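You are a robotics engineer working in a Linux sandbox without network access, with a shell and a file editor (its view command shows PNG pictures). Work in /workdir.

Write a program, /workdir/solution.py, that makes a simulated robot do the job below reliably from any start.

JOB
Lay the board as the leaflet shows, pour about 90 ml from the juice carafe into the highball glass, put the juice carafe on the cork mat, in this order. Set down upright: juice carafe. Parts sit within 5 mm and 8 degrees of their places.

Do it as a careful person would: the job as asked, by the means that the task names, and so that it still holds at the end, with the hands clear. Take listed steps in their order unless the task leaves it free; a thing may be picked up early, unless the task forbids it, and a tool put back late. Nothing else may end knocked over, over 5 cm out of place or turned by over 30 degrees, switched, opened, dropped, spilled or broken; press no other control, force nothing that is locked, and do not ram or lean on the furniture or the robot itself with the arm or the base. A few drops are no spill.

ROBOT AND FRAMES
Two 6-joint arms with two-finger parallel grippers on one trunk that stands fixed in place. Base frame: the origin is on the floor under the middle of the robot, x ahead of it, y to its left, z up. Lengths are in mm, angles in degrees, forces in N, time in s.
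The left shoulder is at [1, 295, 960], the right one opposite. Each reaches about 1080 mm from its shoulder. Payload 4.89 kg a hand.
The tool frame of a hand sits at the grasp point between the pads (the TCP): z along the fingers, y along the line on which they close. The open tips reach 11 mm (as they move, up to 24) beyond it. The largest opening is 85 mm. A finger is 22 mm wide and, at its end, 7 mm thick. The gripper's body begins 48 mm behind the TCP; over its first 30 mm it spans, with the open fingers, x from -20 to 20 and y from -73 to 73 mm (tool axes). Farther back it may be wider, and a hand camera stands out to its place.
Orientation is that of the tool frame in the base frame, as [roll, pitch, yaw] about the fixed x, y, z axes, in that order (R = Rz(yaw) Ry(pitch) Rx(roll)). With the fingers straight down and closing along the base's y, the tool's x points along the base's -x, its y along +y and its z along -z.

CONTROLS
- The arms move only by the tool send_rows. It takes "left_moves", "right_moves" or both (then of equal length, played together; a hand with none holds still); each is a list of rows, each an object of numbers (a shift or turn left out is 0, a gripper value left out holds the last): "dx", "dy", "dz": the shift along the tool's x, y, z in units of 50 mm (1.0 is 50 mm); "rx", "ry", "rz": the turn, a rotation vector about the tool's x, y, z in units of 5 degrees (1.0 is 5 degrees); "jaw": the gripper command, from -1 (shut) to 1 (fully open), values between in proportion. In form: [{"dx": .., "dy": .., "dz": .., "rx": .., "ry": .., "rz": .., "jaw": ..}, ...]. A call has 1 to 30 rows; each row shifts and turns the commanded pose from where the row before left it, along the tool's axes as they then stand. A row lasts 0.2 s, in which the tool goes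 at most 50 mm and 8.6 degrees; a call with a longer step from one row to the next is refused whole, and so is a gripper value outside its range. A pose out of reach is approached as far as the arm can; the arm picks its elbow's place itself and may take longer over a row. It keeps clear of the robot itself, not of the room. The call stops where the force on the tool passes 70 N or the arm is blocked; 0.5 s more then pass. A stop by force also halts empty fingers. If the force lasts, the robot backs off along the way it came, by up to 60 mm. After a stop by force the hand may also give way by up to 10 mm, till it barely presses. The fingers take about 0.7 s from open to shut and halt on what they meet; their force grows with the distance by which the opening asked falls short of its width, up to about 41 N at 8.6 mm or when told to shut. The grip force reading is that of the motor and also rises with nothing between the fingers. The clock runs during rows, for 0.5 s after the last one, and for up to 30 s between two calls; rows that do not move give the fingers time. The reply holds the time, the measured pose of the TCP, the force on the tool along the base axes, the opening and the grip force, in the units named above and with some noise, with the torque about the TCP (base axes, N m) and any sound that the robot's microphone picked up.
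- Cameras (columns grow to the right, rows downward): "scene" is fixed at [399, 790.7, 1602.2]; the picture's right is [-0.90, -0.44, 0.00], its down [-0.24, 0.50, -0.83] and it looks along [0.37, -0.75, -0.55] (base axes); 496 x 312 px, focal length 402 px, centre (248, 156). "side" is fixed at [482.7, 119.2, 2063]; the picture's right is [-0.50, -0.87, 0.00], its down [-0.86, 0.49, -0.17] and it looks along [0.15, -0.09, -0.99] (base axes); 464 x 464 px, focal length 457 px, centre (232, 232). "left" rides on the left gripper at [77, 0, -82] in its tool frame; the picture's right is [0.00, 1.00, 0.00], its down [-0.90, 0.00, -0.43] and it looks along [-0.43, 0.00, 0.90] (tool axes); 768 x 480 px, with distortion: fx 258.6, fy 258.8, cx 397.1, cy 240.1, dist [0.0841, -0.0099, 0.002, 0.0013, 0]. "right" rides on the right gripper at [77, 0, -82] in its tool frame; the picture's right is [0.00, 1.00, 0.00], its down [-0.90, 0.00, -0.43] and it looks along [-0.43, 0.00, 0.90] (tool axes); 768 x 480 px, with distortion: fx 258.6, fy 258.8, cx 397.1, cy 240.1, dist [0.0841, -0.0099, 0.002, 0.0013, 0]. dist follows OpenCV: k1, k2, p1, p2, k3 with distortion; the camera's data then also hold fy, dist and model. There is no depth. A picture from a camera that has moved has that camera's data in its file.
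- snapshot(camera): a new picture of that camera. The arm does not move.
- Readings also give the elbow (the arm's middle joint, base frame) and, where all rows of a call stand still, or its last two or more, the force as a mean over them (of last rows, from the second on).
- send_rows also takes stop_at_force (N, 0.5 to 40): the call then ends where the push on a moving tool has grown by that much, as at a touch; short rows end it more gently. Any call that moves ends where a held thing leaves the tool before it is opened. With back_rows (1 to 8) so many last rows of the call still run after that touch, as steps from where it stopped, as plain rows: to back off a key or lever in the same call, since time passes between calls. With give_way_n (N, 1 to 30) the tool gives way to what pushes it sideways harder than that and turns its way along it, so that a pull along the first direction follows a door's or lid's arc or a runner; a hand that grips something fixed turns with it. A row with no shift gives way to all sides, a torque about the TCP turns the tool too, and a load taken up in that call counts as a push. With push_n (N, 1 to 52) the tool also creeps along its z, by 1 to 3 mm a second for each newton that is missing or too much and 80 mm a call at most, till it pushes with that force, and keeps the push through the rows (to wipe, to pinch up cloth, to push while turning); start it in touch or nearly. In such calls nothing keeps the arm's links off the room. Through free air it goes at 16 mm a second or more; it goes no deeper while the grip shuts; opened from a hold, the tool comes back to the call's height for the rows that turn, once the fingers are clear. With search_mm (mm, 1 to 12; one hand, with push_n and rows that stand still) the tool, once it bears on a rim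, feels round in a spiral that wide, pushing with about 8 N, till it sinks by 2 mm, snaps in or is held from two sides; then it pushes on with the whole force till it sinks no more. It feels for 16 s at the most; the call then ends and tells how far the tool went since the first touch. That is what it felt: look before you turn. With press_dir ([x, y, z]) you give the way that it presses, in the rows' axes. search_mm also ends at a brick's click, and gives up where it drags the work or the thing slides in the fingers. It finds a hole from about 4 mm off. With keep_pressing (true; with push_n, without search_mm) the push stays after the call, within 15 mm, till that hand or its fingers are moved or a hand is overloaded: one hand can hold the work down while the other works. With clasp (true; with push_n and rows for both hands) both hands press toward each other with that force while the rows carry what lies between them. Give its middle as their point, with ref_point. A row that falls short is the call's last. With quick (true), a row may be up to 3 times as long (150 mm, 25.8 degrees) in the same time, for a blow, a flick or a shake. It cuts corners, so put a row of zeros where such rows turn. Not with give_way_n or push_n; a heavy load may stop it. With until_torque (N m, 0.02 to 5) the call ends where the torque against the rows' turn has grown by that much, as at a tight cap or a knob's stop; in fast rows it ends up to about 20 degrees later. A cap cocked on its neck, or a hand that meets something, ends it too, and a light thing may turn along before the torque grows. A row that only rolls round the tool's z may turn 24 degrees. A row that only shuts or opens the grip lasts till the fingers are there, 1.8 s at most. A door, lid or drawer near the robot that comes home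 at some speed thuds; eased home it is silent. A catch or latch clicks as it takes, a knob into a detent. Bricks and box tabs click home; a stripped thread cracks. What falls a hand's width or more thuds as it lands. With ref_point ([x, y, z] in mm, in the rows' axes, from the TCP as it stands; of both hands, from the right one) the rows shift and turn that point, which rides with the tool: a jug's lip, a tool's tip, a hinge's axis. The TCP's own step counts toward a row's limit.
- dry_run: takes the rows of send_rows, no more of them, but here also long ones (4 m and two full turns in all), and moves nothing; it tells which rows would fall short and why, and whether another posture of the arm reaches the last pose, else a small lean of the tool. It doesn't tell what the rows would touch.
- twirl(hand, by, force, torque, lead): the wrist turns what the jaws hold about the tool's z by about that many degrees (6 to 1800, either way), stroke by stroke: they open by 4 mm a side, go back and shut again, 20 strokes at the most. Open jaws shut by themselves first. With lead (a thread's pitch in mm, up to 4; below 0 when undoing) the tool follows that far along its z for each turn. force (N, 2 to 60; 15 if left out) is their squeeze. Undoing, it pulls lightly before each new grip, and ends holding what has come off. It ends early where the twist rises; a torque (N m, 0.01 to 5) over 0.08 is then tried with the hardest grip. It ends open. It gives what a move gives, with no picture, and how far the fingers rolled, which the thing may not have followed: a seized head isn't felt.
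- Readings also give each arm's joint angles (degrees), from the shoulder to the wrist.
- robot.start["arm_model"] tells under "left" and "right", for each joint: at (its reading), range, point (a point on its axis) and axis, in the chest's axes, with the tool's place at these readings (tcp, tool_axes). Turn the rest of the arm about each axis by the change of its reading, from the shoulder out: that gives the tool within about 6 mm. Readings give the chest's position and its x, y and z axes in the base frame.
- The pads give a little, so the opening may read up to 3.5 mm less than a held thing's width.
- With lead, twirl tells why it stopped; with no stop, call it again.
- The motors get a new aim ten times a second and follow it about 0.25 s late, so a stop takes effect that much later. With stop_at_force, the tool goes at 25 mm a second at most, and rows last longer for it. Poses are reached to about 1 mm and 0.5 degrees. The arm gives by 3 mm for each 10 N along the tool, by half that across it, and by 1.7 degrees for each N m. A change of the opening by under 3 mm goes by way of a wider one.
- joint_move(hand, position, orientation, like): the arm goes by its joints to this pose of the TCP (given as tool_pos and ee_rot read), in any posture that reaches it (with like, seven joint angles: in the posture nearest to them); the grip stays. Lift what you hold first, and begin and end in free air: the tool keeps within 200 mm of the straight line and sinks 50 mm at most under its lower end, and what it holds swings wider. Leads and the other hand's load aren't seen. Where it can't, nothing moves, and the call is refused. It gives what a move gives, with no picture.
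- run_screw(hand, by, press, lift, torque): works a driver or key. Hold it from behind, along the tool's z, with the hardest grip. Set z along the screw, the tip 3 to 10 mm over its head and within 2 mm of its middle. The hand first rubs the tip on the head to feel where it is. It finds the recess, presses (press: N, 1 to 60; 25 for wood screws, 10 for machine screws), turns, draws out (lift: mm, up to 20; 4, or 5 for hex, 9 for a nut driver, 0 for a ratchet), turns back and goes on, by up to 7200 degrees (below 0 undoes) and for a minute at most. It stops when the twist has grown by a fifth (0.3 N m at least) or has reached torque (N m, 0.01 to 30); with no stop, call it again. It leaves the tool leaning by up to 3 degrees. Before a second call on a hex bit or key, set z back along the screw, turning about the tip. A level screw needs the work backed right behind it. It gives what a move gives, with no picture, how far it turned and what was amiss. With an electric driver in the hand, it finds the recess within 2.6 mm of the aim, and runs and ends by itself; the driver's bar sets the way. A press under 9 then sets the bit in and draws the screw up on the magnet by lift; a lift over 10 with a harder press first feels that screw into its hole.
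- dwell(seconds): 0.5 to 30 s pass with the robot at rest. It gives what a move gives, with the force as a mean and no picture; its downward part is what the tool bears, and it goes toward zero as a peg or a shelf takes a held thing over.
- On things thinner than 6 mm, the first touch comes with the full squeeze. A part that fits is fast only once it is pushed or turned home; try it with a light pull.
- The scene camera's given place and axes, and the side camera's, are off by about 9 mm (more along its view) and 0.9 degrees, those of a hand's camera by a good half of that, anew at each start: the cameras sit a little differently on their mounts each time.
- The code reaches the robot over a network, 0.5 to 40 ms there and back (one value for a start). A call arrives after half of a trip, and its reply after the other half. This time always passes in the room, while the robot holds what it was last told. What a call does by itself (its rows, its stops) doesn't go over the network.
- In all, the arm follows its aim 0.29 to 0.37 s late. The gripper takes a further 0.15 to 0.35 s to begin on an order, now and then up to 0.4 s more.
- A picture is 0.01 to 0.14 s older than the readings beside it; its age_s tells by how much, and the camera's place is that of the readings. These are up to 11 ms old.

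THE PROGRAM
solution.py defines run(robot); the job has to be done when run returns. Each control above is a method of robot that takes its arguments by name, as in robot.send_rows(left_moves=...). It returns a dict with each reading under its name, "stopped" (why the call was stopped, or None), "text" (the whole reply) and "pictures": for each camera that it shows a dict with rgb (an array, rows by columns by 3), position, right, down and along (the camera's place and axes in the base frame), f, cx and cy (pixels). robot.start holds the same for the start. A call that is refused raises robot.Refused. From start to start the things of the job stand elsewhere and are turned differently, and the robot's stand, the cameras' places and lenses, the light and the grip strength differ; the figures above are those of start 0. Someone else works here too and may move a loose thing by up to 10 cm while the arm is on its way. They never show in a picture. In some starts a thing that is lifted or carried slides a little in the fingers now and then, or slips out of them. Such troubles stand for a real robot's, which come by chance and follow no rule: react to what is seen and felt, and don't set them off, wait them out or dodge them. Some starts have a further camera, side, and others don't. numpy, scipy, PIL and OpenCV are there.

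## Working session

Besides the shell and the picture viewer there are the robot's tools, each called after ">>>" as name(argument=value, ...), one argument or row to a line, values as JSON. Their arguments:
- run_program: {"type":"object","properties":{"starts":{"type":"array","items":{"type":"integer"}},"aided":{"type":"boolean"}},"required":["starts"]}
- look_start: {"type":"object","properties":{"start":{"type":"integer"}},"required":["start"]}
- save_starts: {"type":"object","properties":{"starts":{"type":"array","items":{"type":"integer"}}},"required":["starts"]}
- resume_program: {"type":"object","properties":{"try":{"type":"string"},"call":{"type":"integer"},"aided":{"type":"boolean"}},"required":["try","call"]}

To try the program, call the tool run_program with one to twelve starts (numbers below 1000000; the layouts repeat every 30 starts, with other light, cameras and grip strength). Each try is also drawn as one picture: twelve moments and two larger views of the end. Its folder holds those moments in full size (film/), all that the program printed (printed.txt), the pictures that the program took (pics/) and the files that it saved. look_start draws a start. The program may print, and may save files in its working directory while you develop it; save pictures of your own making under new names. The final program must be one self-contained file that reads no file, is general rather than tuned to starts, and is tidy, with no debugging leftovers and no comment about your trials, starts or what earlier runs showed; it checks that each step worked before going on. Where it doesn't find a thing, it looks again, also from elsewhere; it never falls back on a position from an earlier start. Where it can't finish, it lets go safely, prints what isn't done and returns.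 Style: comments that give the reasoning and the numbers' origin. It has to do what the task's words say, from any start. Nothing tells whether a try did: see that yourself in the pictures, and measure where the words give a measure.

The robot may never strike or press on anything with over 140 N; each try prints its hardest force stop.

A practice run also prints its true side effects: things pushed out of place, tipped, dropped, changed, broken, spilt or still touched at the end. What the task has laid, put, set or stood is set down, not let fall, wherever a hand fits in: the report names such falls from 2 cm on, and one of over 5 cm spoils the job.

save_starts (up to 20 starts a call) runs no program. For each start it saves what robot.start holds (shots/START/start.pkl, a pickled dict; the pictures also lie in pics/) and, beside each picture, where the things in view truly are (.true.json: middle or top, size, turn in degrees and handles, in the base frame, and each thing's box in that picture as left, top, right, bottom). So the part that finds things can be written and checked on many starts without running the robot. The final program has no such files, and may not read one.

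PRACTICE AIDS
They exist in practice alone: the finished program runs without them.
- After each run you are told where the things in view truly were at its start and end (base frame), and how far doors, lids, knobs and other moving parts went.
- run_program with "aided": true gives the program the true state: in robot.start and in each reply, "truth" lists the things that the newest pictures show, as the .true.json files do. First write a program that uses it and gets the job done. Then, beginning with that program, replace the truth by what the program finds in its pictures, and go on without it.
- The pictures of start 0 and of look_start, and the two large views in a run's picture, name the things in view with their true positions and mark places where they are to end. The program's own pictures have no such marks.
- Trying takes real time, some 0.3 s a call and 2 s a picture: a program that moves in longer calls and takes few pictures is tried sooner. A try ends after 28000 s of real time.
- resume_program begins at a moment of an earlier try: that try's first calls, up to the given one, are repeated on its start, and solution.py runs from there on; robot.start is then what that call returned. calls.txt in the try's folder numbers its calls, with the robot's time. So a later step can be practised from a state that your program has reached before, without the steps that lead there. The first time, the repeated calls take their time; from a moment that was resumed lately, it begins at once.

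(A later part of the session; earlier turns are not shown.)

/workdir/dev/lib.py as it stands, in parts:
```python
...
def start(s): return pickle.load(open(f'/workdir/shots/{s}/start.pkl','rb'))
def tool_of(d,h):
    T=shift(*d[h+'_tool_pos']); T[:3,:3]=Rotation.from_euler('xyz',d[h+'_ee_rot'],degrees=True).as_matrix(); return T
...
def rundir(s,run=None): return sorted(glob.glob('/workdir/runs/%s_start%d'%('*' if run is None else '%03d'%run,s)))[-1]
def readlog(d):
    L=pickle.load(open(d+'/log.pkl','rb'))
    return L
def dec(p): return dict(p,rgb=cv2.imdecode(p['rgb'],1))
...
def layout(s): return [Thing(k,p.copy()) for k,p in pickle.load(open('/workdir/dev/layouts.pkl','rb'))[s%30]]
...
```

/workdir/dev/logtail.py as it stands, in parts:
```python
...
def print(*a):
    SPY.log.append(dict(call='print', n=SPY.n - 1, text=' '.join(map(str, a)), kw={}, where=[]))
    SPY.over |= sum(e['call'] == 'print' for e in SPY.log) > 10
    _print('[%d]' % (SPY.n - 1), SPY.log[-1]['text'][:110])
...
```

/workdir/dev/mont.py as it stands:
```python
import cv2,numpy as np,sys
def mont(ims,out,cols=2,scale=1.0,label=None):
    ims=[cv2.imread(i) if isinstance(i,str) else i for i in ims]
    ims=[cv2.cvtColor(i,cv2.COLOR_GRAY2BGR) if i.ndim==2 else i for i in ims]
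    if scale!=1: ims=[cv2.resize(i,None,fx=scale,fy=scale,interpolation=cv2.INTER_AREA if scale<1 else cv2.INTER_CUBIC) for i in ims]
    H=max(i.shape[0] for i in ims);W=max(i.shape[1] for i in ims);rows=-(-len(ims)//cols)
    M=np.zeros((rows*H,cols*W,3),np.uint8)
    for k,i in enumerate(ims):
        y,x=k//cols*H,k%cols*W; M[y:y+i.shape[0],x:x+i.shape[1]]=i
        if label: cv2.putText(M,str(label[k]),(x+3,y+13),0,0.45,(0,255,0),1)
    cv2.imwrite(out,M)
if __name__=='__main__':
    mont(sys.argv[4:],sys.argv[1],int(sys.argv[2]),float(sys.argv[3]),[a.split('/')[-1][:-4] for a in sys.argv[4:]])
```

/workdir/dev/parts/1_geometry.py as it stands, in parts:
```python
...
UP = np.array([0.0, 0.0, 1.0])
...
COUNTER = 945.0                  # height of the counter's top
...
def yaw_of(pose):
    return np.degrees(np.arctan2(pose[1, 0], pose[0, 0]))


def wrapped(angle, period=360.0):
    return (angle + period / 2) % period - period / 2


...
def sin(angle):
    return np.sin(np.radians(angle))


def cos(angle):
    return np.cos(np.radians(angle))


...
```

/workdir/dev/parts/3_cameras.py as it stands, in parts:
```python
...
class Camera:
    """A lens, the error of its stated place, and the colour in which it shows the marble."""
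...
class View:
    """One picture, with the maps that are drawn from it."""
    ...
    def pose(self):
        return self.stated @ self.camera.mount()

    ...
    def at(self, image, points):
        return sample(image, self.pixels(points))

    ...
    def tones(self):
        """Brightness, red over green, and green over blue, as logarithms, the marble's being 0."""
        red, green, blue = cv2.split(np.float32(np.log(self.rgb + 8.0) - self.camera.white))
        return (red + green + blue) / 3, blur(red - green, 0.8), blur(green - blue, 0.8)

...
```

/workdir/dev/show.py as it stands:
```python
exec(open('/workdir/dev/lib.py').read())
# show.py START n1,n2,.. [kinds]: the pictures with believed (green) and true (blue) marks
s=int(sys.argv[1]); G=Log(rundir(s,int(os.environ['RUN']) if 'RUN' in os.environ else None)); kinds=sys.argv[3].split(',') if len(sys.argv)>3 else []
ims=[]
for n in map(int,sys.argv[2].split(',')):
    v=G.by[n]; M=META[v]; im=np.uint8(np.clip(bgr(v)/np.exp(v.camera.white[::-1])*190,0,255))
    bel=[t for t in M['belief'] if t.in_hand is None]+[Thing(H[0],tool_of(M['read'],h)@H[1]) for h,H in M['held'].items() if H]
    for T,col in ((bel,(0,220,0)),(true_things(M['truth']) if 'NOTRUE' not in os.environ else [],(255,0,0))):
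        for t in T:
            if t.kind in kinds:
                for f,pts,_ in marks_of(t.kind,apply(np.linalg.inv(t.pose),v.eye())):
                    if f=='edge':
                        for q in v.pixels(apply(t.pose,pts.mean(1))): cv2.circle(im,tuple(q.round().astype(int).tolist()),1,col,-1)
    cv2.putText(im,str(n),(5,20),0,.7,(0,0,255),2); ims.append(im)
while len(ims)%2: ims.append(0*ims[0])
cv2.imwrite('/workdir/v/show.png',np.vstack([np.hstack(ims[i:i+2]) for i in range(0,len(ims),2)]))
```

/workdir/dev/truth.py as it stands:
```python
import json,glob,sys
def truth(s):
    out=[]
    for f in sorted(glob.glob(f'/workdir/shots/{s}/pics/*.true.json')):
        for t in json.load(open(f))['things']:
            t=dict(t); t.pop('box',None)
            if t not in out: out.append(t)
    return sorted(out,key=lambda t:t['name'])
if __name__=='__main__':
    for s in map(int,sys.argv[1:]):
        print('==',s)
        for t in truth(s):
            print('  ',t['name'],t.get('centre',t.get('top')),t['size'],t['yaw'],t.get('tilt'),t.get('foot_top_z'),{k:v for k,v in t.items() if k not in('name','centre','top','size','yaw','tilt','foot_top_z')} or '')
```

View /workdir/runs/017_start106/film.png

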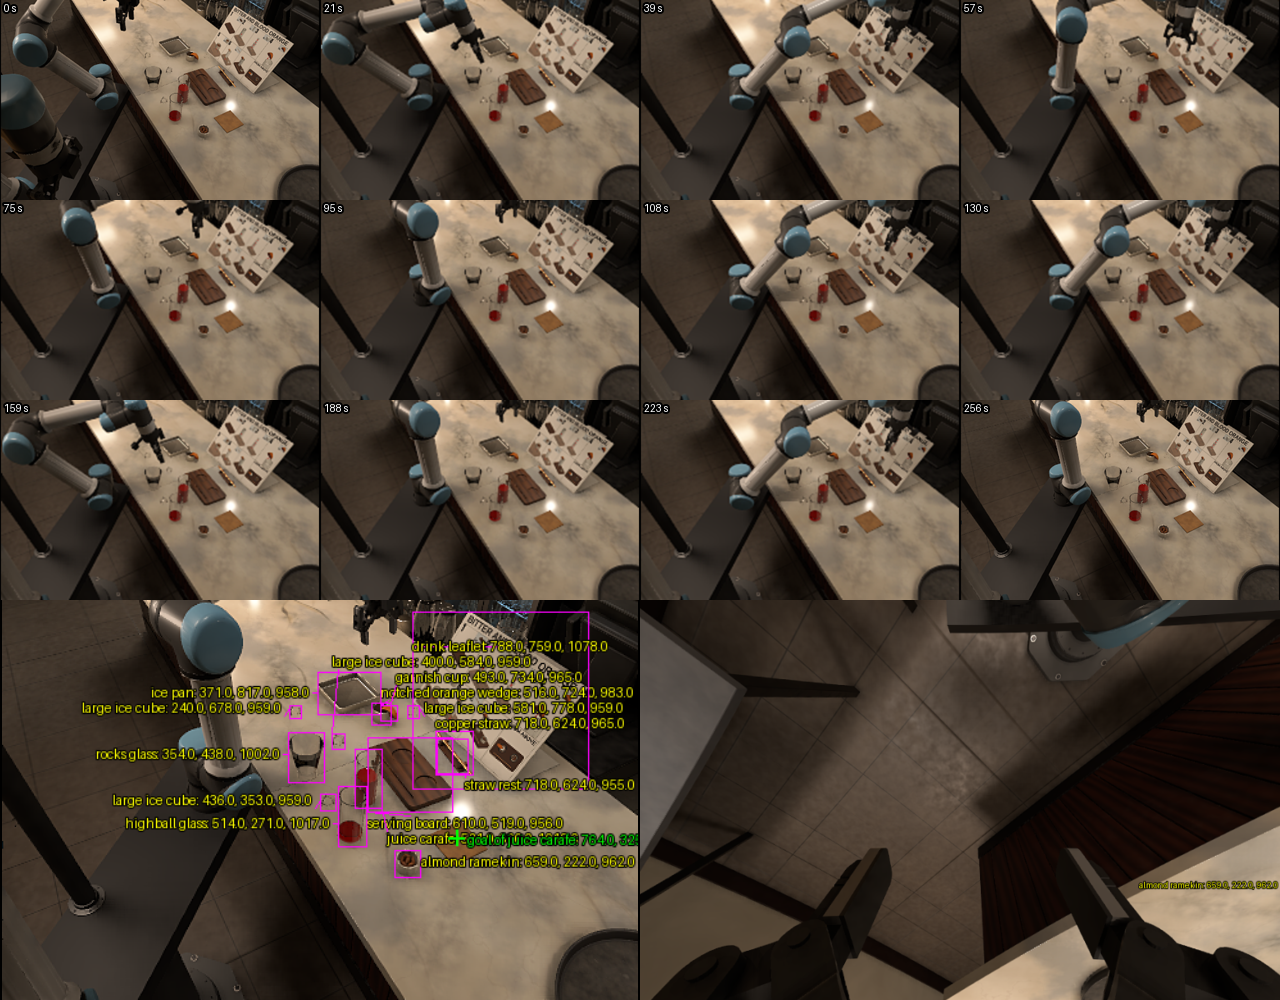

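```bash
cd /workdir; cat > /tmp/a.py <<'E'
exec(open('/workdir/dev/lib.py').read())
for s in range(30):
    T=layout(s); m=[t for t in T if t.kind=='mat'][0]; a=wrapped(yaw_of(m.pose)+90,360); n=np.array([cos(a),sin(a)]); st=start(s)
    b=np.add(st['chest position'],st['arm_model']['left']['point'][0]),np.add(st['chest position'],st['arm_model']['right']['point'][0])
    print('%d:%.0f/%.0f'%(s,a,n@m.pose[:2,3]),end=' ')
    if s%10==0 or s==16: print(b)
L=readlog(rundir(106)); st=L[0]; cam=Camera(dec(st['pictures']['left']),tool_of(st,'left')); last=st
n=np.array([1,1,0])/2**.5; t=np.array([1,-1,0])/2**.5; d=np.arange(380,520.)
P=d[:,None,None]*n+np.arange(-300,300,20)[None,:,None]*t+COUNTER*UP
for e in L[:14]:
    if e['call']!='snapshot': last=e; continue
    v=View(cam,dec(e['pictures']['left']),tool_of(last,'left')); ok=v.at(v.free,P).min(0)>.9
    if ok.any(): print(e['n'],d[np.diff(v.at(v.tones[0],P)[:,ok],axis=0).argmax(0)])
E
python3 /tmp/a.py; cat dev/t_plan.py; cat dev/fake.py | head -50
```

```text
0:0/720 (array([ 59.9, 419.9, 959.9]), array([  59.9, -420.1,  959.9]))
1:0/720 2:0/720 3:0/720 4:0/720 5:0/720 6:0/720 7:0/720 8:0/720 9:0/720 10:0/720 (array([ 59.9, 420. , 960.2]), array([  59.9, -420. ,  960.2]))
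11:0/720 12:0/720 13:0/720 14:0/720 15:0/720 16:45/770 (array([ 60., 420., 960.]), array([  60., -420.,  960.]))
17:0/720 18:0/720 19:0/720 20:0/720 (array([ 59.8, 420.1, 960. ]), array([  59.8, -419.9,  960. ]))
21:0/720 22:0/720 23:0/720 24:0/720 25:0/720 26:0/720 27:0/720 28:0/720 29:0/720 10 [462. 458. 449.]
import os; os.environ['OPENBLAS_NUM_THREADS']='1'
exec(open('/workdir/dev/lib.py').read()); exec(open('/workdir/dev/fake.py').read())
def one(arg):
    s,seed=arg if isinstance(arg,tuple) else (arg,0)
    job=Job(FakeRobot(s%30)); room=job.room; room.things=layout(s); out=[f'{arg}:']; t0=time.time(); A=job.eyes.area
    E=ConvexHull(A[:,:2]).equations; room.bare=A,-(A[:,:2]@E[:,:2].T+E[:,2]).max(1)
    if seed:
        rng=np.random.default_rng(seed*100+s)
        for t in room.things:
            if t.kind not in HOLDS or t.kind=='cup': continue
            for _ in range(30):
                d=rng.uniform(30,100)*ring(1,0,36)[rng.integers(36)]; x,y,_z=t.pose[:3,3]+d; yaw=yaw_of(t.pose)+rng.uniform(-40,40); z=ground(np.array([x,y,0]),room.things)
                P=placed(x,y,z+4*(t.kind=='straw'),yaw)@turn('x',-69*(t.kind=='wedge' and rng.random()<.6))
                S=apply(P,SURFACE[t.kind]); me=Thing(t.kind,P)
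                if z<950 and (np.array([x,y])@E[:,:2].T+E[:,2]).max()<-45 and all(o.distance(S).min()>(6 if o.kind!='pan' or z==945 else 2) and me.distance(o.surface()).min()>6 and apart(o.pose,P)>45*(o.kind!='pan') for o in room.besides(t)): t.pose=P; break
    def pick(thing,plan):
        out.append('%s%s:%s%.1f'%(thing.kind[:3],'*'*int(is_lying(thing.kind,thing.pose)),plan.hand[0].upper(),plan.cost)); job.last=thing
        if thing.kind=='carafe': out.append('tilt%d az%d'%(length(lean_and_yaw(plan.grip.pose)[0]),lean_and_yaw(plan.grip.pose)[1]))
    def set_aside(hand,spot): job.last.pose=spot; job.last=None; out[-1]+='>(%d,%d)'%tuple(spot[:2,3])
    job.pick,job.set_aside=pick,set_aside
    for step in ('glass','ice','ice','ice','ice','wedge','ramekin','straw','juice'):
        kind=STEPS[step][0]; job.last=None
        try:
            for _ in range(4):
                if not job.last: job.advance(step)
        except Failed as e:
            job.last=max(room.all(kind),key=lambda t:length(t.pose[:2,3])); t=job.last; n=min(room.besides(t),key=lambda o:o.distance(t.surface()).min())
            out.append('%s%s:FAIL(%d,%d by %s %d)'%(kind,'*'*int(is_lying(kind,t.pose)),*t.pose[:2,3],n.kind,n.distance(t.surface()).min()))
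        if job.last is None: out.append('LOOP'); break
        if kind=='cube': room.things.remove(job.last)
        else: job.last.pose=job.places(kind)[1][0]
    if seed: out=[o for o in out if '(' in o or o=='LOOP']
    return ' '.join(out)+' t%.0f'%(time.time()-t0)
print('\n'.join(pmap(one,eval(sys.argv[1]) if len(sys.argv)>1 else SURV)))
# kinematic stand-in for dry testing of the planner
class FakeRobot:
    class Refused(Exception): pass
    def __init__(s,n):
        s.start=start(n); s.r={k:v for k,v in s.start.items()}; s.P={}; s.rows=0; s.calls=0
        for h in HANDS:
            T=shift(*s.r[h+'_tool_pos']); T[:3,:3]=Rotation.from_euler('xyz',s.r[h+'_ee_rot'],degrees=True).as_matrix(); s.P[h]=T
    def send_rows(s,**kw):
        s.calls+=1
        for h in HANDS:
            rows=kw.get(h+'_moves',[]); assert len(rows)<=30
            for r in rows:
                d=50*np.array([r.get(k,0) for k in('dx','dy','dz')]); w=5*np.array([r.get(k,0) for k in('rx','ry','rz')])
                assert length(d)<=50 and length(w)<=8.6,(d,w)
                s.P[h]=s.P[h]@shift(*d)@spin(w); s.rows+=1
                if 'jaw' in r: s.r[h+'_width']=(r['jaw']+1)*42.5
            s.r[h+'_tool_pos']=s.P[h][:3,3]; s.r[h+'_ee_rot']=Rotation.from_matrix(s.P[h][:3,:3]).as_euler('xyz',True)
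        s.r['time']=s.rows*.2+s.calls*.5
        return dict(s.r)
    def snapshot(s,camera):
        s.seen=getattr(s,'seen',[])+[(camera,s.P[camera])]; return {'pictures':s.start['pictures']}
```

```bash
cd /workdir; python3 dev/trace.py 84 84 312 cube | grep -v -e '/rest' -e 'sweep' -e 'look_round/go' | cut -c1-150 | awk 'NR<=75'
```

```text
84 advance/fetch/pick/take/jaws L1 t189 [527.2 292.4 979.8] l0 y-2 w28.0 g16 F[-0.9 0.4 0.2]
86 advance/fetch/pick/move L8 t192 [ 528.8 291.1 1022. ] l0 y-2 w28.0 g16 F[-0.3 0.5 0.1]
87 advance/put/carry_over/go/move L20 t197 [ 719.3 145.3 1171.1] l0 y-0 w28.0 g16 F[-0.6 -0.2 -0.3]
89 nce/put/carry_over/check_load/snap SNAP cube[ 722. 145. 1136.] y90
90 advance/put/lower/move L4 t200 [ 723.5 142.7 1151.4] l0 y-0 w28.0 g16 F[ 0.3 0.1 -1.3]
91 advance/put/lower/feel L15 t204 [ 723.4 142.8 1130.6] l0 y-0 w28.0 g16 F[ 1.1 0. -0.2]
93 advance/put/lower/check_load/snap SNAP cube[ 726. 143. 1096.] y90
94 advance/put/let_go/jaws L1 t206 [ 723.4 142.9 1130.7] l0 y-0 w33.4 g0 F[-0.7 0.6 0.3] HEARD thud
95 advance/put/let_go/move L8 t208 [ 722.8 142.4 1201.8] l0 y-0 w33.4 g0 F[-0.2 0.5 -0.2]
97 advance/put/snap SNAP cube[722. 144. 973.] y91
98 advance/fetch/pick/jaws L1 t211 [ 722.9 142.5 1201.8] l0 y-0 w47.8 g0 F[-0.1 0.2 -0.4]
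99 advance/fetch/pick/go/move L18 t216 [ 715.3 371.4 1051.2] l0 y107 w47.8 g0 F[-0.2 -0.4 1.2]
101 advance/fetch/pick/snap SNAP cube[773. 347. 949.] y-154 cube[713. 372. 945.] y-163
102 advance/fetch/pick/move L2 t219 [ 715.1 372.1 1040.5] l0 y109 w47.8 g0 F[-0.7 0.2 -0.7]
103 advance/fetch/pick/take/feel L21 t224 [714.8 372.8 979.6] l0 y109 w47.8 g0 F[-0.3 -0.1 0.4]
104 advance/fetch/pick/take/jaws L1 t230 [714.3 372.8 979.7] l0 y109 w30.7 g26 F[0.2 0.6 1.1]
106 advance/fetch/pick/move L9 t233 [ 714.8 373.1 1019.5] l0 y108 w30.7 g26 F[ 0. 0. -2.5]
107 advance/put/carry_over/go/move L20 t238 [ 722.5 142.5 1169.4] l0 y75 w30.7 g26 F[-0.6 0.6 -1.5]
109 nce/put/carry_over/check_load/snap SNAP cube[ 765. 86. 1137.] y173 cube[722. 144. 973.] y91 cube[ 721. 143. 1134.] y165
110 advance/put/lower/move L4 t241 [ 723.2 142.3 1151.9] l0 y75 w30.7 g26 F[ 0.8 -0.3 -3.1]
111 advance/put/lower/feel L15 t244 [ 722.7 142.6 1139.9] l0 y75 w30.7 g26 F[-0.2 0.1 1. ] STOP stopped in row 11 (left hand): the force on the tool c
113 advance/put/lower/check_load/snap SNAP cube[ 765. 86. 1108.] y172 cube[722. 144. 973.] y91 cube[ 721. 143. 1105.] y165
114 advance/put/lower/move L3 t246 [ 722.6 142.1 1150. ] l0 y75 w30.7 g26 F[ 1. 0.1 -2.5]
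115 advance/put/lower/move L1 t247 [ 723. 143.3 1152.1] l0 y75 w30.7 g26 F[-0.5 0.1 -2.5]
116 advance/put/lower/feel L15 t250 [ 723.6 144.7 1139.8] l0 y75 w30.7 g25 F[0.1 0.1 0.2] STOP stopped in row 12 (left hand): the force on the tool ch
118 advance/put/lower/check_load/snap SNAP cube[ 766. 88. 1108.] y172 cube[722. 144. 973.] y91 cube[ 722. 145. 1105.] y165
119 advance/put/lower/move L3 t252 [ 722.9 144.2 1151.2] l0 y75 w30.7 g26 F[-0.4 -0.6 -3.5]
120 advance/put/lower/move L1 t253 [ 721.4 144.5 1151.1] l0 y75 w30.7 g26 F[-0.7 -0.1 -3.1]
121 advance/put/lower/feel L15 t256 [ 720.4 144.3 1140.1] l0 y75 w30.1 g26 F[ 0.2 -0.6 0.1] STOP stopped in row 13 (left hand): the force on the tool 
123 advance/put/lower/check_load/snap SNAP cube[ 763. 88. 1108.] y173 cube[722. 144. 973.] y91 cube[ 719. 145. 1105.] y165
124 advance/put/lower/move L2 t258 [ 722. 142.9 1151. ] l0 y75 w31.0 g26 F[-0.3 0.9 -3.2]
125 advance/put/lower/move L1 t259 [ 721.3 141.6 1152.1] l0 y75 w31.0 g26 F[-0.2 -0.1 -2.8]
126 advance/put/lower/feel L15 t262 [ 720.5 141.4 1139.9] l0 y75 w31.0 g26 F[-0.1 0.3 0. ] STOP stopped in row 11 (left hand): the force on the tool c
128 advance/put/lower/check_load/snap SNAP cube[ 763. 85. 1108.] y173 cube[722. 144. 973.] y91 cube[ 719. 142. 1105.] y165
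129 advance/put/lower/move L3 t264 [ 719.7 142.6 1151.9] l0 y75 w31.0 g27 F[ 0.7 0.9 -3.4]
130 advance/put/lower/move L1 t265 [ 722.3 140.8 1152.3] l0 y75 w31.0 g26 F[ 0.7 0.7 -1.9]
131 advance/put/lower/feel L15 t268 [ 722.8 141.1 1140. ] l0 y75 w31.0 g26 F[1. 0.2 0.9] STOP stopped in row 12 (left hand): the force on the tool cha
133 advance/put/lower/check_load/snap SNAP cube[ 766. 85. 1108.] y173 cube[722. 144. 973.] y91 cube[ 721. 142. 1105.] y165
134 advance/put/lower/move L3 t270 [ 722.2 140.3 1149.7] l0 y75 w31.0 g27 F[-0.9 0. -3.4]
135 advance/put/lower/move L1 t271 [ 724. 141.2 1150.9] l0 y75 w31.0 g26 F[ 0.7 0. -2. ]
136 advance/put/lower/feel L15 t274 [ 723.6 140.5 1139.7] l0 y75 w31.0 g26 F[-0.5 -0.2 1.3] STOP stopped in row 12 (left hand): the force on the tool 
138 advance/put/lower/check_load/snap SNAP cube[ 767. 84. 1108.] y173 cube[722. 144. 973.] y91 cube[ 722. 141. 1105.] y165
139 advance/put/lower/move L3 t276 [ 724.1 141.2 1151.2] l0 y75 w31.0 g26 F[ 0.3 -0.3 -2.9]
140 advance/put/lower/move L1 t277 [ 725.5 142.8 1151.2] l0 y75 w31.0 g26 F[-0.1 -0.1 -2.5]
141 advance/put/lower/feel L15 t280 [ 725.1 143.3 1139.8] l0 y75 w31.0 g26 F[0.2 0.3 0.8] STOP stopped in row 12 (left hand): the force on the tool ch
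143 advance/put/lower/check_load/snap SNAP cube[ 768. 87. 1108.] y173 cube[722. 144. 974.] y91 cube[ 724. 144. 1105.] y165
144 advance/put/lower/move L3 t282 [ 724.3 142.1 1149.8] l0 y75 w31.0 g26 F[ 0.6 0.3 -2.4]
145 advance/put/lower/move L1 t283 [ 724.8 146.7 1151. ] l0 y75 w31.0 g26 F[-0.3 -0.5 -2.9]
146 advance/put/lower/feel L15 t286 [ 724.2 146.9 1139.7] l0 y75 w31.0 g26 F[ 0.1 -0.8 1.4] STOP stopped in row 13 (left hand): the force on the tool 
148 advance/put/lower/check_load/snap SNAP cube[ 767. 90. 1109.] y173 cube[722. 144. 974.] y91 cube[ 723. 148. 1105.] y165
149 advance/put/lower/move L3 t289 [ 723.1 146.1 1150.1] l0 y75 w31.0 g27 F[ 0.1 0.2 -3.4]
150 advance/put/lower/move L1 t290 [ 720.8 146.2 1151.4] l0 y75 w31.0 g26 F[-0.5 -0.7 -2.6]
151 advance/put/lower/feel L15 t293 [ 721.1 146.4 1140. ] l0 y75 w31.0 g26 F[0.8 0. 0.4] STOP stopped in row 13 (left hand): the force on the tool cha
153 advance/put/lower/check_load/snap SNAP cube[ 764. 90. 1108.] y173 cube[722. 144. 974.] y91 cube[ 720. 147. 1105.] y165
154 advance/put/lower/move L2 t295 [ 721.5 146.8 1150.1] l0 y75 w30.7 g26 F[ 0. -0.5 -2.9]
155 advance/put/lower/move L1 t296 [ 719.7 145. 1151.3] l0 y75 w30.7 g26 F[ 0.6 -0.7 -3.2]
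156 advance/put/lower/feel L15 t298 [ 718.7 144.4 1140.1] l0 y75 w30.7 g26 F[ 0.5 -0.7 1.2] STOP stopped in row 12 (left hand): the force on the tool 
158 advance/put/lower/check_load/snap SNAP cube[ 762. 88. 1108.] y173 cube[722. 144. 974.] y91 cube[ 717. 145. 1105.] y165
159 advance/put/lower/move L2 t301 [ 719.5 144.8 1149.8] l0 y75 w30.7 g26 F[ 0. 0.1 -2.4]
160 advance/put/lower/move L1 t302 [ 718.5 143.1 1151.9] l0 y75 w30.7 g26 F[-0.6 0. -1.5]
161 advance/put/lower/feel L15 t304 [ 717.8 143.4 1139.9] l0 y75 w30.7 g26 F[-0.9 -0.5 1.4] STOP stopped in row 12 (left hand): the force on the tool 
163 advance/put/lower/check_load/snap SNAP cube[ 761. 87. 1108.] y173 cube[722. 144. 974.] y91 cube[ 716. 144. 1105.] y165
164 advance/put/lower/move L3 t307 [ 718.8 141.4 1151.1] l0 y75 w30.7 g26 F[-0.2 0.2 -2. ]
165 advance/put/lower/move L1 t308 [ 719.3 139.4 1151.2] l0 y75 w30.7 g26 F[-0.3 -0.6 -2. ]
166 advance/put/lower/feel L15 t311 [ 719.6 139.4 1140.2] l0 y75 w30.7 g26 F[-1.1 -0.7 0.1] STOP stopped in row 12 (left hand): the force on the tool 
168 advance/put/lower/check_load/snap SNAP cube[ 763. 83. 1108.] y173 cube[722. 144. 974.] y91 cube[ 718. 140. 1105.] y165
169 advance/put/lower/move L2 t313 [ 719.1 139.7 1150.3] l0 y75 w30.7 g26 F[-0.5 0.1 -1.9]
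170 advance/put/lower/move L1 t314 [ 721.4 138.7 1152.5] l0 y75 w30.7 g26 F[ 1.3 -0.7 -1.9]
171 advance/put/lower/feel L15 t317 [ 721.5 138.7 1139.8] l0 y75 w30.7 g26 F[-0.6 -1.3 0.8] STOP stopped in row 12 (left hand): the force on the tool 
173 advance/put/lower/check_load/snap SNAP cube[ 765. 82. 1108.] y173 cube[722. 144. 974.] y91 cube[ 720. 139. 1105.] y165
174 advance/put/lower/move L3 t319 [ 721.4 138.6 1150.6] l0 y75 w30.7 g25 F[-0.5 0.3 -2.9]
175 advance/put/lower/move L1 t320 [ 724.5 139. 1152. ] l0 y75 w30.7 g26 F[ 0.6 0.8 -2.3]
176 advance/put/lower/feel L15 t322 [ 724.9 137.8 1139.9] l0 y75 w30.7 g26 F[ 0. -0.3 1.1] STOP stopped in row 11 (left hand): the force on the tool c
178 advance/put/lower/check_load/snap SNAP cube[ 769. 81. 1108.] y173 cube[722. 144. 974.] y91 cube[ 723. 138. 1105.] y165
179 advance/put/lower/move L3 t325 [ 723.7 139. 1151.1] l0 y75 w30.7 g26 F[-0.5 0. -3. ]
```

```bash
cd /workdir; python3 dev/show.py 84 101,109 cube,pan; python3 - <<'E'
exec(open('/workdir/dev/lib.py').read())
L=readlog(rundir(84)); last=None
for e in L:
    for t in e.get('truth',[]):
        if t['name']=='ice pan' and t['centre']!=last and (e['n']<115 or e['n']>190): print(e['n'],t); last=t['centre']
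E
```

```text
2 {'name': 'ice pan', 'centre': [801.0, 395.0, 958.0], 'size': [150.0, 150.0, 26.0], 'yaw': -71.0, 'tilt': 0, 'foot_top_z': [945.0, 971.0]}
104 {'name': 'ice pan', 'centre': [799.0, 394.0, 958.0], 'size': [150.0, 150.0, 26.0], 'yaw': -71.0, 'tilt': 0, 'foot_top_z': [945.0, 971.0]}
106 {'name': 'ice pan', 'centre': [799.0, 394.0, 996.0], 'size': [150.0, 150.0, 26.0], 'yaw': -71.0, 'tilt': 1, 'foot_top_z': [982.0, 1011.0]}
107 {'name': 'ice pan', 'centre': [805.0, 114.0, 1146.0], 'size': [150.0, 150.0, 26.0], 'yaw': -105.0, 'tilt': 1, 'foot_top_z': [1131.0, 1161.0]}
110 {'name': 'ice pan', 'centre': [806.0, 114.0, 1128.0], 'size': [150.0, 150.0, 26.0], 'yaw': -105.0, 'tilt': 1, 'foot_top_z': [1113.0, 1143.0]}
111 {'name': 'ice pan', 'centre': [805.0, 113.0, 1117.0], 'size': [150.0, 150.0, 26.0], 'yaw': -105.0, 'tilt': 1, 'foot_top_z': [1103.0, 1131.0]}
114 {'name': 'ice pan', 'centre': [805.0, 113.0, 1127.0], 'size': [150.0, 150.0, 26.0], 'yaw': -105.0, 'tilt': 1, 'foot_top_z': [1112.0, 1141.0]}
191 {'name': 'ice pan', 'centre': [810.0, 115.0, 1117.0], 'size': [150.0, 150.0, 26.0], 'yaw': -105.0, 'tilt': 1, 'foot_top_z': [1102.0, 1131.0]}
194 {'name': 'ice pan', 'centre': [807.0, 116.0, 1127.0], 'size': [150.0, 150.0, 26.0], 'yaw': -105.0, 'tilt': 1, 'foot_top_z': [1112.0, 1142.0]}
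195 {'name': 'ice pan', 'centre': [808.0, 117.0, 1148.0], 'size': [150.0, 150.0, 26.0], 'yaw': -105.0, 'tilt': 1, 'foot_top_z': [1134.0, 1162.0]}
196 {'name': 'ice pan', 'centre': [638.0, 222.0, 997.0], 'size': [150.0, 150.0, 26.0], 'yaw': -150.0, 'tilt': 1, 'foot_top_z': [982.0, 1013.0]}
199 {'name': 'ice pan', 'centre': [639.0, 220.0, 980.0], 'size': [150.0, 150.0, 26.0], 'yaw': -150.0, 'tilt': 1, 'foot_top_z': [965.0, 994.0]}
200 {'name': 'ice pan', 'centre': [639.0, 221.0, 979.0], 'size': [150.0, 150.0, 26.0], 'yaw': -150.0, 'tilt': 3, 'foot_top_z': [962.0, 997.0]}
201 {'name': 'ice pan', 'centre': [638.0, 222.0, 977.0], 'size': [150.0, 150.0, 26.0], 'yaw': -150.0, 'tilt': 13, 'foot_top_z': [945.0, 1009.0]}
278 {'name': 'ice pan', 'centre': [636.0, 224.0, 977.0], 'size': [150.0, 150.0, 26.0], 'yaw': -151.0, 'tilt': 10, 'foot_top_z': [947.0, 1006.0]}
280 {'name': 'ice pan', 'centre': [636.0, 225.0, 976.0], 'size': [150.0, 150.0, 26.0], 'yaw': -152.0, 'tilt': 12, 'foot_top_z': [945.0, 1007.0]}
297 {'name': 'ice pan', 'centre': [643.0, 235.0, 977.0], 'size': [150.0, 150.0, 26.0], 'yaw': -142.0, 'tilt': 11, 'foot_top_z': [945.0, 1009.0]}
299 {'name': 'ice pan', 'centre': [644.0, 236.0, 975.0], 'size': [150.0, 150.0, 26.0], 'yaw': -143.0, 'tilt': 13, 'foot_top_z': [945.0, 1005.0]}
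512 {'name': 'ice pan', 'centre': [642.0, 225.0, 977.0], 'size': [150.0, 150.0, 26.0], 'yaw': -149.0, 'tilt': 14, 'foot_top_z': [945.0, 1009.0]}
514 {'name': 'ice pan', 'centre': [643.0, 223.0, 1011.0], 'size': [150.0, 150.0, 26.0], 'yaw': -150.0, 'tilt': 12, 'foot_top_z': [981.0, 1042.0]}
515 {'name': 'ice pan', 'centre': [803.0, 163.0, 1155.0], 'size': [150.0, 150.0, 26.0], 'yaw': -120.0, 'tilt': 9, 'foot_top_z': [1129.0, 1180.0]}
516 {'name': 'ice pan', 'centre': [803.0, 163.0, 1154.0], 'size': [150.0, 150.0, 26.0], 'yaw': -120.0, 'tilt': 8, 'foot_top_z': [1129.0, 1180.0]}
518 {'name': 'ice pan', 'centre': [802.0, 165.0, 1133.0], 'size': [150.0, 150.0, 26.0], 'yaw': -120.0, 'tilt': 7, 'foot_top_z': [1108.0, 1157.0]}
519 {'name': 'ice pan', 'centre': [801.0, 166.0, 1118.0], 'size': [150.0, 150.0, 26.0], 'yaw': -120.0, 'tilt': 0, 'foot_top_z': [1105.0, 1131.0]}
522 {'name': 'ice pan', 'centre': [803.0, 166.0, 1126.0], 'size': [150.0, 150.0, 26.0], 'yaw': -120.0, 'tilt': 2, 'foot_top_z': [1110.0, 1142.0]}
523 {'name': 'ice pan', 'centre': [804.0, 164.0, 1125.0], 'size': [150.0, 150.0, 26.0], 'yaw': -120.0, 'tilt': 2, 'foot_top_z': [1108.0, 1141.0]}
524 {'name': 'ice pan', 'centre': [803.0, 164.0, 1117.0], 'size': [150.0, 150.0, 26.0], 'yaw': -120.0, 'tilt': 2, 'foot_top_z': [1101.0, 1133.0]}
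527 {'name': 'ice pan', 'centre': [805.0, 164.0, 1122.0], 'size': [150.0, 150.0, 26.0], 'yaw': -120.0, 'tilt': 3, 'foot_top_z': [1104.0, 1140.0]}
528 {'name': 'ice pan', 'centre': [804.0, 166.0, 1123.0], 'size': [150.0, 150.0, 26.0], 'yaw': -120.0, 'tilt': 3, 'foot_top_z': [1105.0, 1140.0]}
529 {'name': 'ice pan', 'centre': [804.0, 165.0, 1116.0], 'size': [150.0, 150.0, 26.0], 'yaw': -120.0, 'tilt': 3, 'foot_top_z': [1099.0, 1133.0]}
532 {'name': 'ice pan', 'centre': [803.0, 167.0, 1122.0], 'size': [150.0, 150.0, 26.0], 'yaw': -120.0, 'tilt': 4, 'foot_top_z': [1103.0, 1141.0]}
533 {'name': 'ice pan', 'centre': [802.0, 167.0, 1122.0], 'size': [150.0, 150.0, 26.0], 'yaw': -120.0, 'tilt': 4, 'foot_top_z': [1103.0, 1142.0]}
534 {'name': 'ice pan', 'centre': [802.0, 168.0, 1115.0], 'size': [150.0, 150.0, 26.0], 'yaw': -120.0, 'tilt': 4, 'foot_top_z': [1097.0, 1134.0]}
537 {'name': 'ice pan', 'centre': [802.0, 168.0, 1121.0], 'size': [150.0, 150.0, 26.0], 'yaw': -120.0, 'tilt': 4, 'foot_top_z': [1101.0, 1141.0]}
538 {'name': 'ice pan', 'centre': [799.0, 167.0, 1122.0], 'size': [150.0, 150.0, 26.0], 'yaw': -120.0, 'tilt': 5, 'foot_top_z': [1101.0, 1142.0]}
539 {'name': 'ice pan', 'centre': [799.0, 167.0, 1115.0], 'size': [150.0, 150.0, 26.0], 'yaw': -120.0, 'tilt': 4, 'foot_top_z': [1096.0, 1135.0]}
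542 {'name': 'ice pan', 'centre': [801.0, 167.0, 1120.0], 'size': [150.0, 150.0, 26.0], 'yaw': -120.0, 'tilt': 5, 'foot_top_z': [1100.0, 1140.0]}
543 {'name': 'ice pan', 'centre': [800.0, 163.0, 1120.0], 'size': [150.0, 150.0, 26.0], 'yaw': -120.0, 'tilt': 5, 'foot_top_z': [1100.0, 1141.0]}
544 {'name': 'ice pan', 'centre': [800.0, 164.0, 1115.0], 'size': [150.0, 150.0, 26.0], 'yaw': -120.0, 'tilt': 5, 'foot_top_z': [1095.0, 1135.0]}
545 {'name': 'ice pan', 'centre': [799.0, 165.0, 1115.0], 'size': [150.0, 150.0, 26.0], 'yaw': -120.0, 'tilt': 5, 'foot_top_z': [1095.0, 1135.0]}
547 {'name': 'ice pan', 'centre': [797.0, 165.0, 1118.0], 'size': [150.0, 150.0, 26.0], 'yaw': -120.0, 'tilt': 6, 'foot_top_z': [1097.0, 1140.0]}
548 {'name': 'ice pan', 'centre': [800.0, 163.0, 1119.0], 'size': [150.0, 150.0, 26.0], 'yaw': -120.0, 'tilt': 6, 'foot_top_z': [1097.0, 1141.0]}
549 {'name': 'ice pan', 'centre': [801.0, 163.0, 1115.0], 'size': [150.0, 150.0, 26.0], 'yaw': -120.0, 'tilt': 6, 'foot_top_z': [1094.0, 1136.0]}
552 {'name': 'ice pan', 'centre': [802.0, 164.0, 1118.0], 'size': [150.0, 150.0, 26.0], 'yaw': -120.0, 'tilt': 6, 'foot_top_z': [1095.0, 1140.0]}
553 {'name': 'ice pan', 'centre': [806.0, 164.0, 1119.0], 'size': [150.0, 150.0, 26.0], 'yaw': -120.0, 'tilt': 6, 'foot_top_z': [1097.0, 1142.0]}
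554 {'name': 'ice pan', 'centre': [805.0, 164.0, 1114.0], 'size': [150.0, 150.0, 26.0], 'yaw': -120.0, 'tilt': 6, 'foot_top_z': [1092.0, 1136.0]}
557 {'name': 'ice pan', 'centre': [805.0, 163.0, 1119.0], 'size': [150.0, 150.0, 26.0], 'yaw': -120.0, 'tilt': 6, 'foot_top_z': [1096.0, 1141.0]}
558 {'name': 'ice pan', 'centre': [805.0, 166.0, 1117.0], 'size': [150.0, 150.0, 26.0], 'yaw': -120.0, 'tilt': 7, 'foot_top_z': [1094.0, 1141.0]}
559 {'name': 'ice pan', 'centre': [806.0, 166.0, 1113.0], 'size': [150.0, 150.0, 26.0], 'yaw': -120.0, 'tilt': 7, 'foot_top_z': [1091.0, 1136.0]}
560 {'name': 'ice pan', 'centre': [806.0, 167.0, 1113.0], 'size': [150.0, 150.0, 26.0], 'yaw': -120.0, 'tilt': 7, 'foot_top_z': [1091.0, 1136.0]}
562 {'name': 'ice pan', 'centre': [806.0, 166.0, 1117.0], 'size': [150.0, 150.0, 26.0], 'yaw': -120.0, 'tilt': 7, 'foot_top_z': [1094.0, 1140.0]}
563 {'name': 'ice pan', 'centre': [805.0, 168.0, 1118.0], 'size': [150.0, 150.0, 26.0], 'yaw': -120.0, 'tilt': 7, 'foot_top_z': [1094.0, 1142.0]}
564 {'name': 'ice pan', 'centre': [805.0, 169.0, 1113.0], 'size': [150.0, 150.0, 26.0], 'yaw': -120.0, 'tilt': 7, 'foot_top_z': [1090.0, 1137.0]}
567 {'name': 'ice pan', 'centre': [804.0, 168.0, 1117.0], 'size': [150.0, 150.0, 26.0], 'yaw': -120.0, 'tilt': 7, 'foot_top_z': [1093.0, 1141.0]}
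568 {'name': 'ice pan', 'centre': [803.0, 169.0, 1118.0], 'size': [150.0, 150.0, 26.0], 'yaw': -120.0, 'tilt': 7, 'foot_top_z': [1094.0, 1142.0]}
569 {'name': 'ice pan', 'centre': [803.0, 170.0, 1114.0], 'size': [150.0, 150.0, 26.0], 'yaw': -120.0, 'tilt': 7, 'foot_top_z': [1091.0, 1137.0]}
572 {'name': 'ice pan', 'centre': [801.0, 171.0, 1116.0], 'size': [150.0, 150.0, 26.0], 'yaw': -120.0, 'tilt': 8, 'foot_top_z': [1091.0, 1141.0]}
573 {'name': 'ice pan', 'centre': [799.0, 170.0, 1117.0], 'size': [150.0, 150.0, 26.0], 'yaw': -120.0, 'tilt': 9, 'foot_top_z': [1091.0, 1142.0]}
574 {'name': 'ice pan', 'centre': [799.0, 170.0, 1114.0], 'size': [150.0, 150.0, 26.0], 'yaw': -120.0, 'tilt': 8, 'foot_top_z': [1089.0, 1139.0]}
575 {'name': 'ice pan', 'centre': [799.0, 169.0, 1114.0], 'size': [150.0, 150.0, 26.0], 'yaw': -120.0, 'tilt': 9, 'foot_top_z': [1089.0, 1139.0]}
577 {'name': 'ice pan', 'centre': [799.0, 169.0, 1115.0], 'size': [150.0, 150.0, 26.0], 'yaw': -120.0, 'tilt': 9, 'foot_top_z': [1089.0, 1142.0]}
578 {'name': 'ice pan', 'centre': [797.0, 168.0, 1115.0], 'size': [150.0, 150.0, 26.0], 'yaw': -120.0, 'tilt': 9, 'foot_top_z': [1089.0, 1142.0]}
579 {'name': 'ice pan', 'centre': [797.0, 168.0, 1114.0], 'size': [150.0, 150.0, 26.0], 'yaw': -120.0, 'tilt': 9, 'foot_top_z': [1088.0, 1140.0]}
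580 {'name': 'ice pan', 'centre': [797.0, 169.0, 1114.0], 'size': [150.0, 150.0, 26.0], 'yaw': -120.0, 'tilt': 9, 'foot_top_z': [1087.0, 1140.0]}
582 {'name': 'ice pan', 'centre': [796.0, 170.0, 1113.0], 'size': [150.0, 150.0, 26.0], 'yaw': -120.0, 'tilt': 11, 'foot_top_z': [1085.0, 1142.0]}
583 {'name': 'ice pan', 'centre': [797.0, 166.0, 1114.0], 'size': [150.0, 150.0, 26.0], 'yaw': -120.0, 'tilt': 11, 'foot_top_z': [1085.0, 1142.0]}
584 {'name': 'ice pan', 'centre': [797.0, 166.0, 1113.0], 'size': [150.0, 150.0, 26.0], 'yaw': -120.0, 'tilt': 10, 'foot_top_z': [1086.0, 1140.0]}
587 {'name': 'ice pan', 'centre': [797.0, 166.0, 1114.0], 'size': [150.0, 150.0, 26.0], 'yaw': -120.0, 'tilt': 11, 'foot_top_z': [1086.0, 1141.0]}
588 {'name': 'ice pan', 'centre': [796.0, 163.0, 1113.0], 'size': [150.0, 150.0, 26.0], 'yaw': -120.0, 'tilt': 11, 'foot_top_z': [1085.0, 1142.0]}
589 {'name': 'ice pan', 'centre': [797.0, 162.0, 1113.0], 'size': [150.0, 150.0, 26.0], 'yaw': -120.0, 'tilt': 10, 'foot_top_z': [1085.0, 1140.0]}
590 {'name': 'ice pan', 'centre': [796.0, 163.0, 1113.0], 'size': [150.0, 150.0, 26.0], 'yaw': -120.0, 'tilt': 10, 'foot_top_z': [1085.0, 1140.0]}
592 {'name': 'ice pan', 'centre': [796.0, 164.0, 1113.0], 'size': [150.0, 150.0, 26.0], 'yaw': -120.0, 'tilt': 11, 'foot_top_z': [1085.0, 1141.0]}
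593 {'name': 'ice pan', 'centre': [799.0, 163.0, 1114.0], 'size': [150.0, 150.0, 26.0], 'yaw': -120.0, 'tilt': 11, 'foot_top_z': [1085.0, 1143.0]}
594 {'name': 'ice pan', 'centre': [800.0, 162.0, 1112.0], 'size': [150.0, 150.0, 26.0], 'yaw': -120.0, 'tilt': 11, 'foot_top_z': [1084.0, 1140.0]}
597 {'name': 'ice pan', 'centre': [798.0, 162.0, 1112.0], 'size': [150.0, 150.0, 26.0], 'yaw': -120.0, 'tilt': 12, 'foot_top_z': [1082.0, 1142.0]}
598 {'name': 'ice pan', 'centre': [802.0, 162.0, 1112.0], 'size': [150.0, 150.0, 26.0], 'yaw': -120.0, 'tilt': 12, 'foot_top_z': [1082.0, 1142.0]}
599 {'name': 'ice pan', 'centre': [802.0, 162.0, 1111.0], 'size': [150.0, 150.0, 26.0], 'yaw': -120.0, 'tilt': 12, 'foot_top_z': [1082.0, 1140.0]}
602 {'name': 'ice pan', 'centre': [802.0, 163.0, 1111.0], 'size': [150.0, 150.0, 26.0], 'yaw': -120.0, 'tilt': 12, 'foot_top_z': [1081.0, 1141.0]}
603 {'name': 'ice pan', 'centre': [800.0, 162.0, 1132.0], 'size': [150.0, 150.0, 26.0], 'yaw': -120.0, 'tilt': 12, 'foot_top_z': [1102.0, 1163.0]}
604 {'name': 'ice pan', 'centre': [883.0, 121.0, 980.0], 'size': [150.0, 150.0, 26.0], 'yaw': -88.0, 'tilt': 17, 'foot_top_z': [945.0, 1014.0]}
607 {'name': 'ice pan', 'centre': [889.0, 121.0, 967.0], 'size': [150.0, 150.0, 26.0], 'yaw': -89.0, 'tilt': 7, 'foot_top_z': [945.0, 989.0]}
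608 {'name': 'ice pan', 'centre': [890.0, 120.0, 958.0], 'size': [150.0, 150.0, 26.0], 'yaw': -90.0, 'tilt': 0, 'foot_top_z': [945.0, 971.0]}
```

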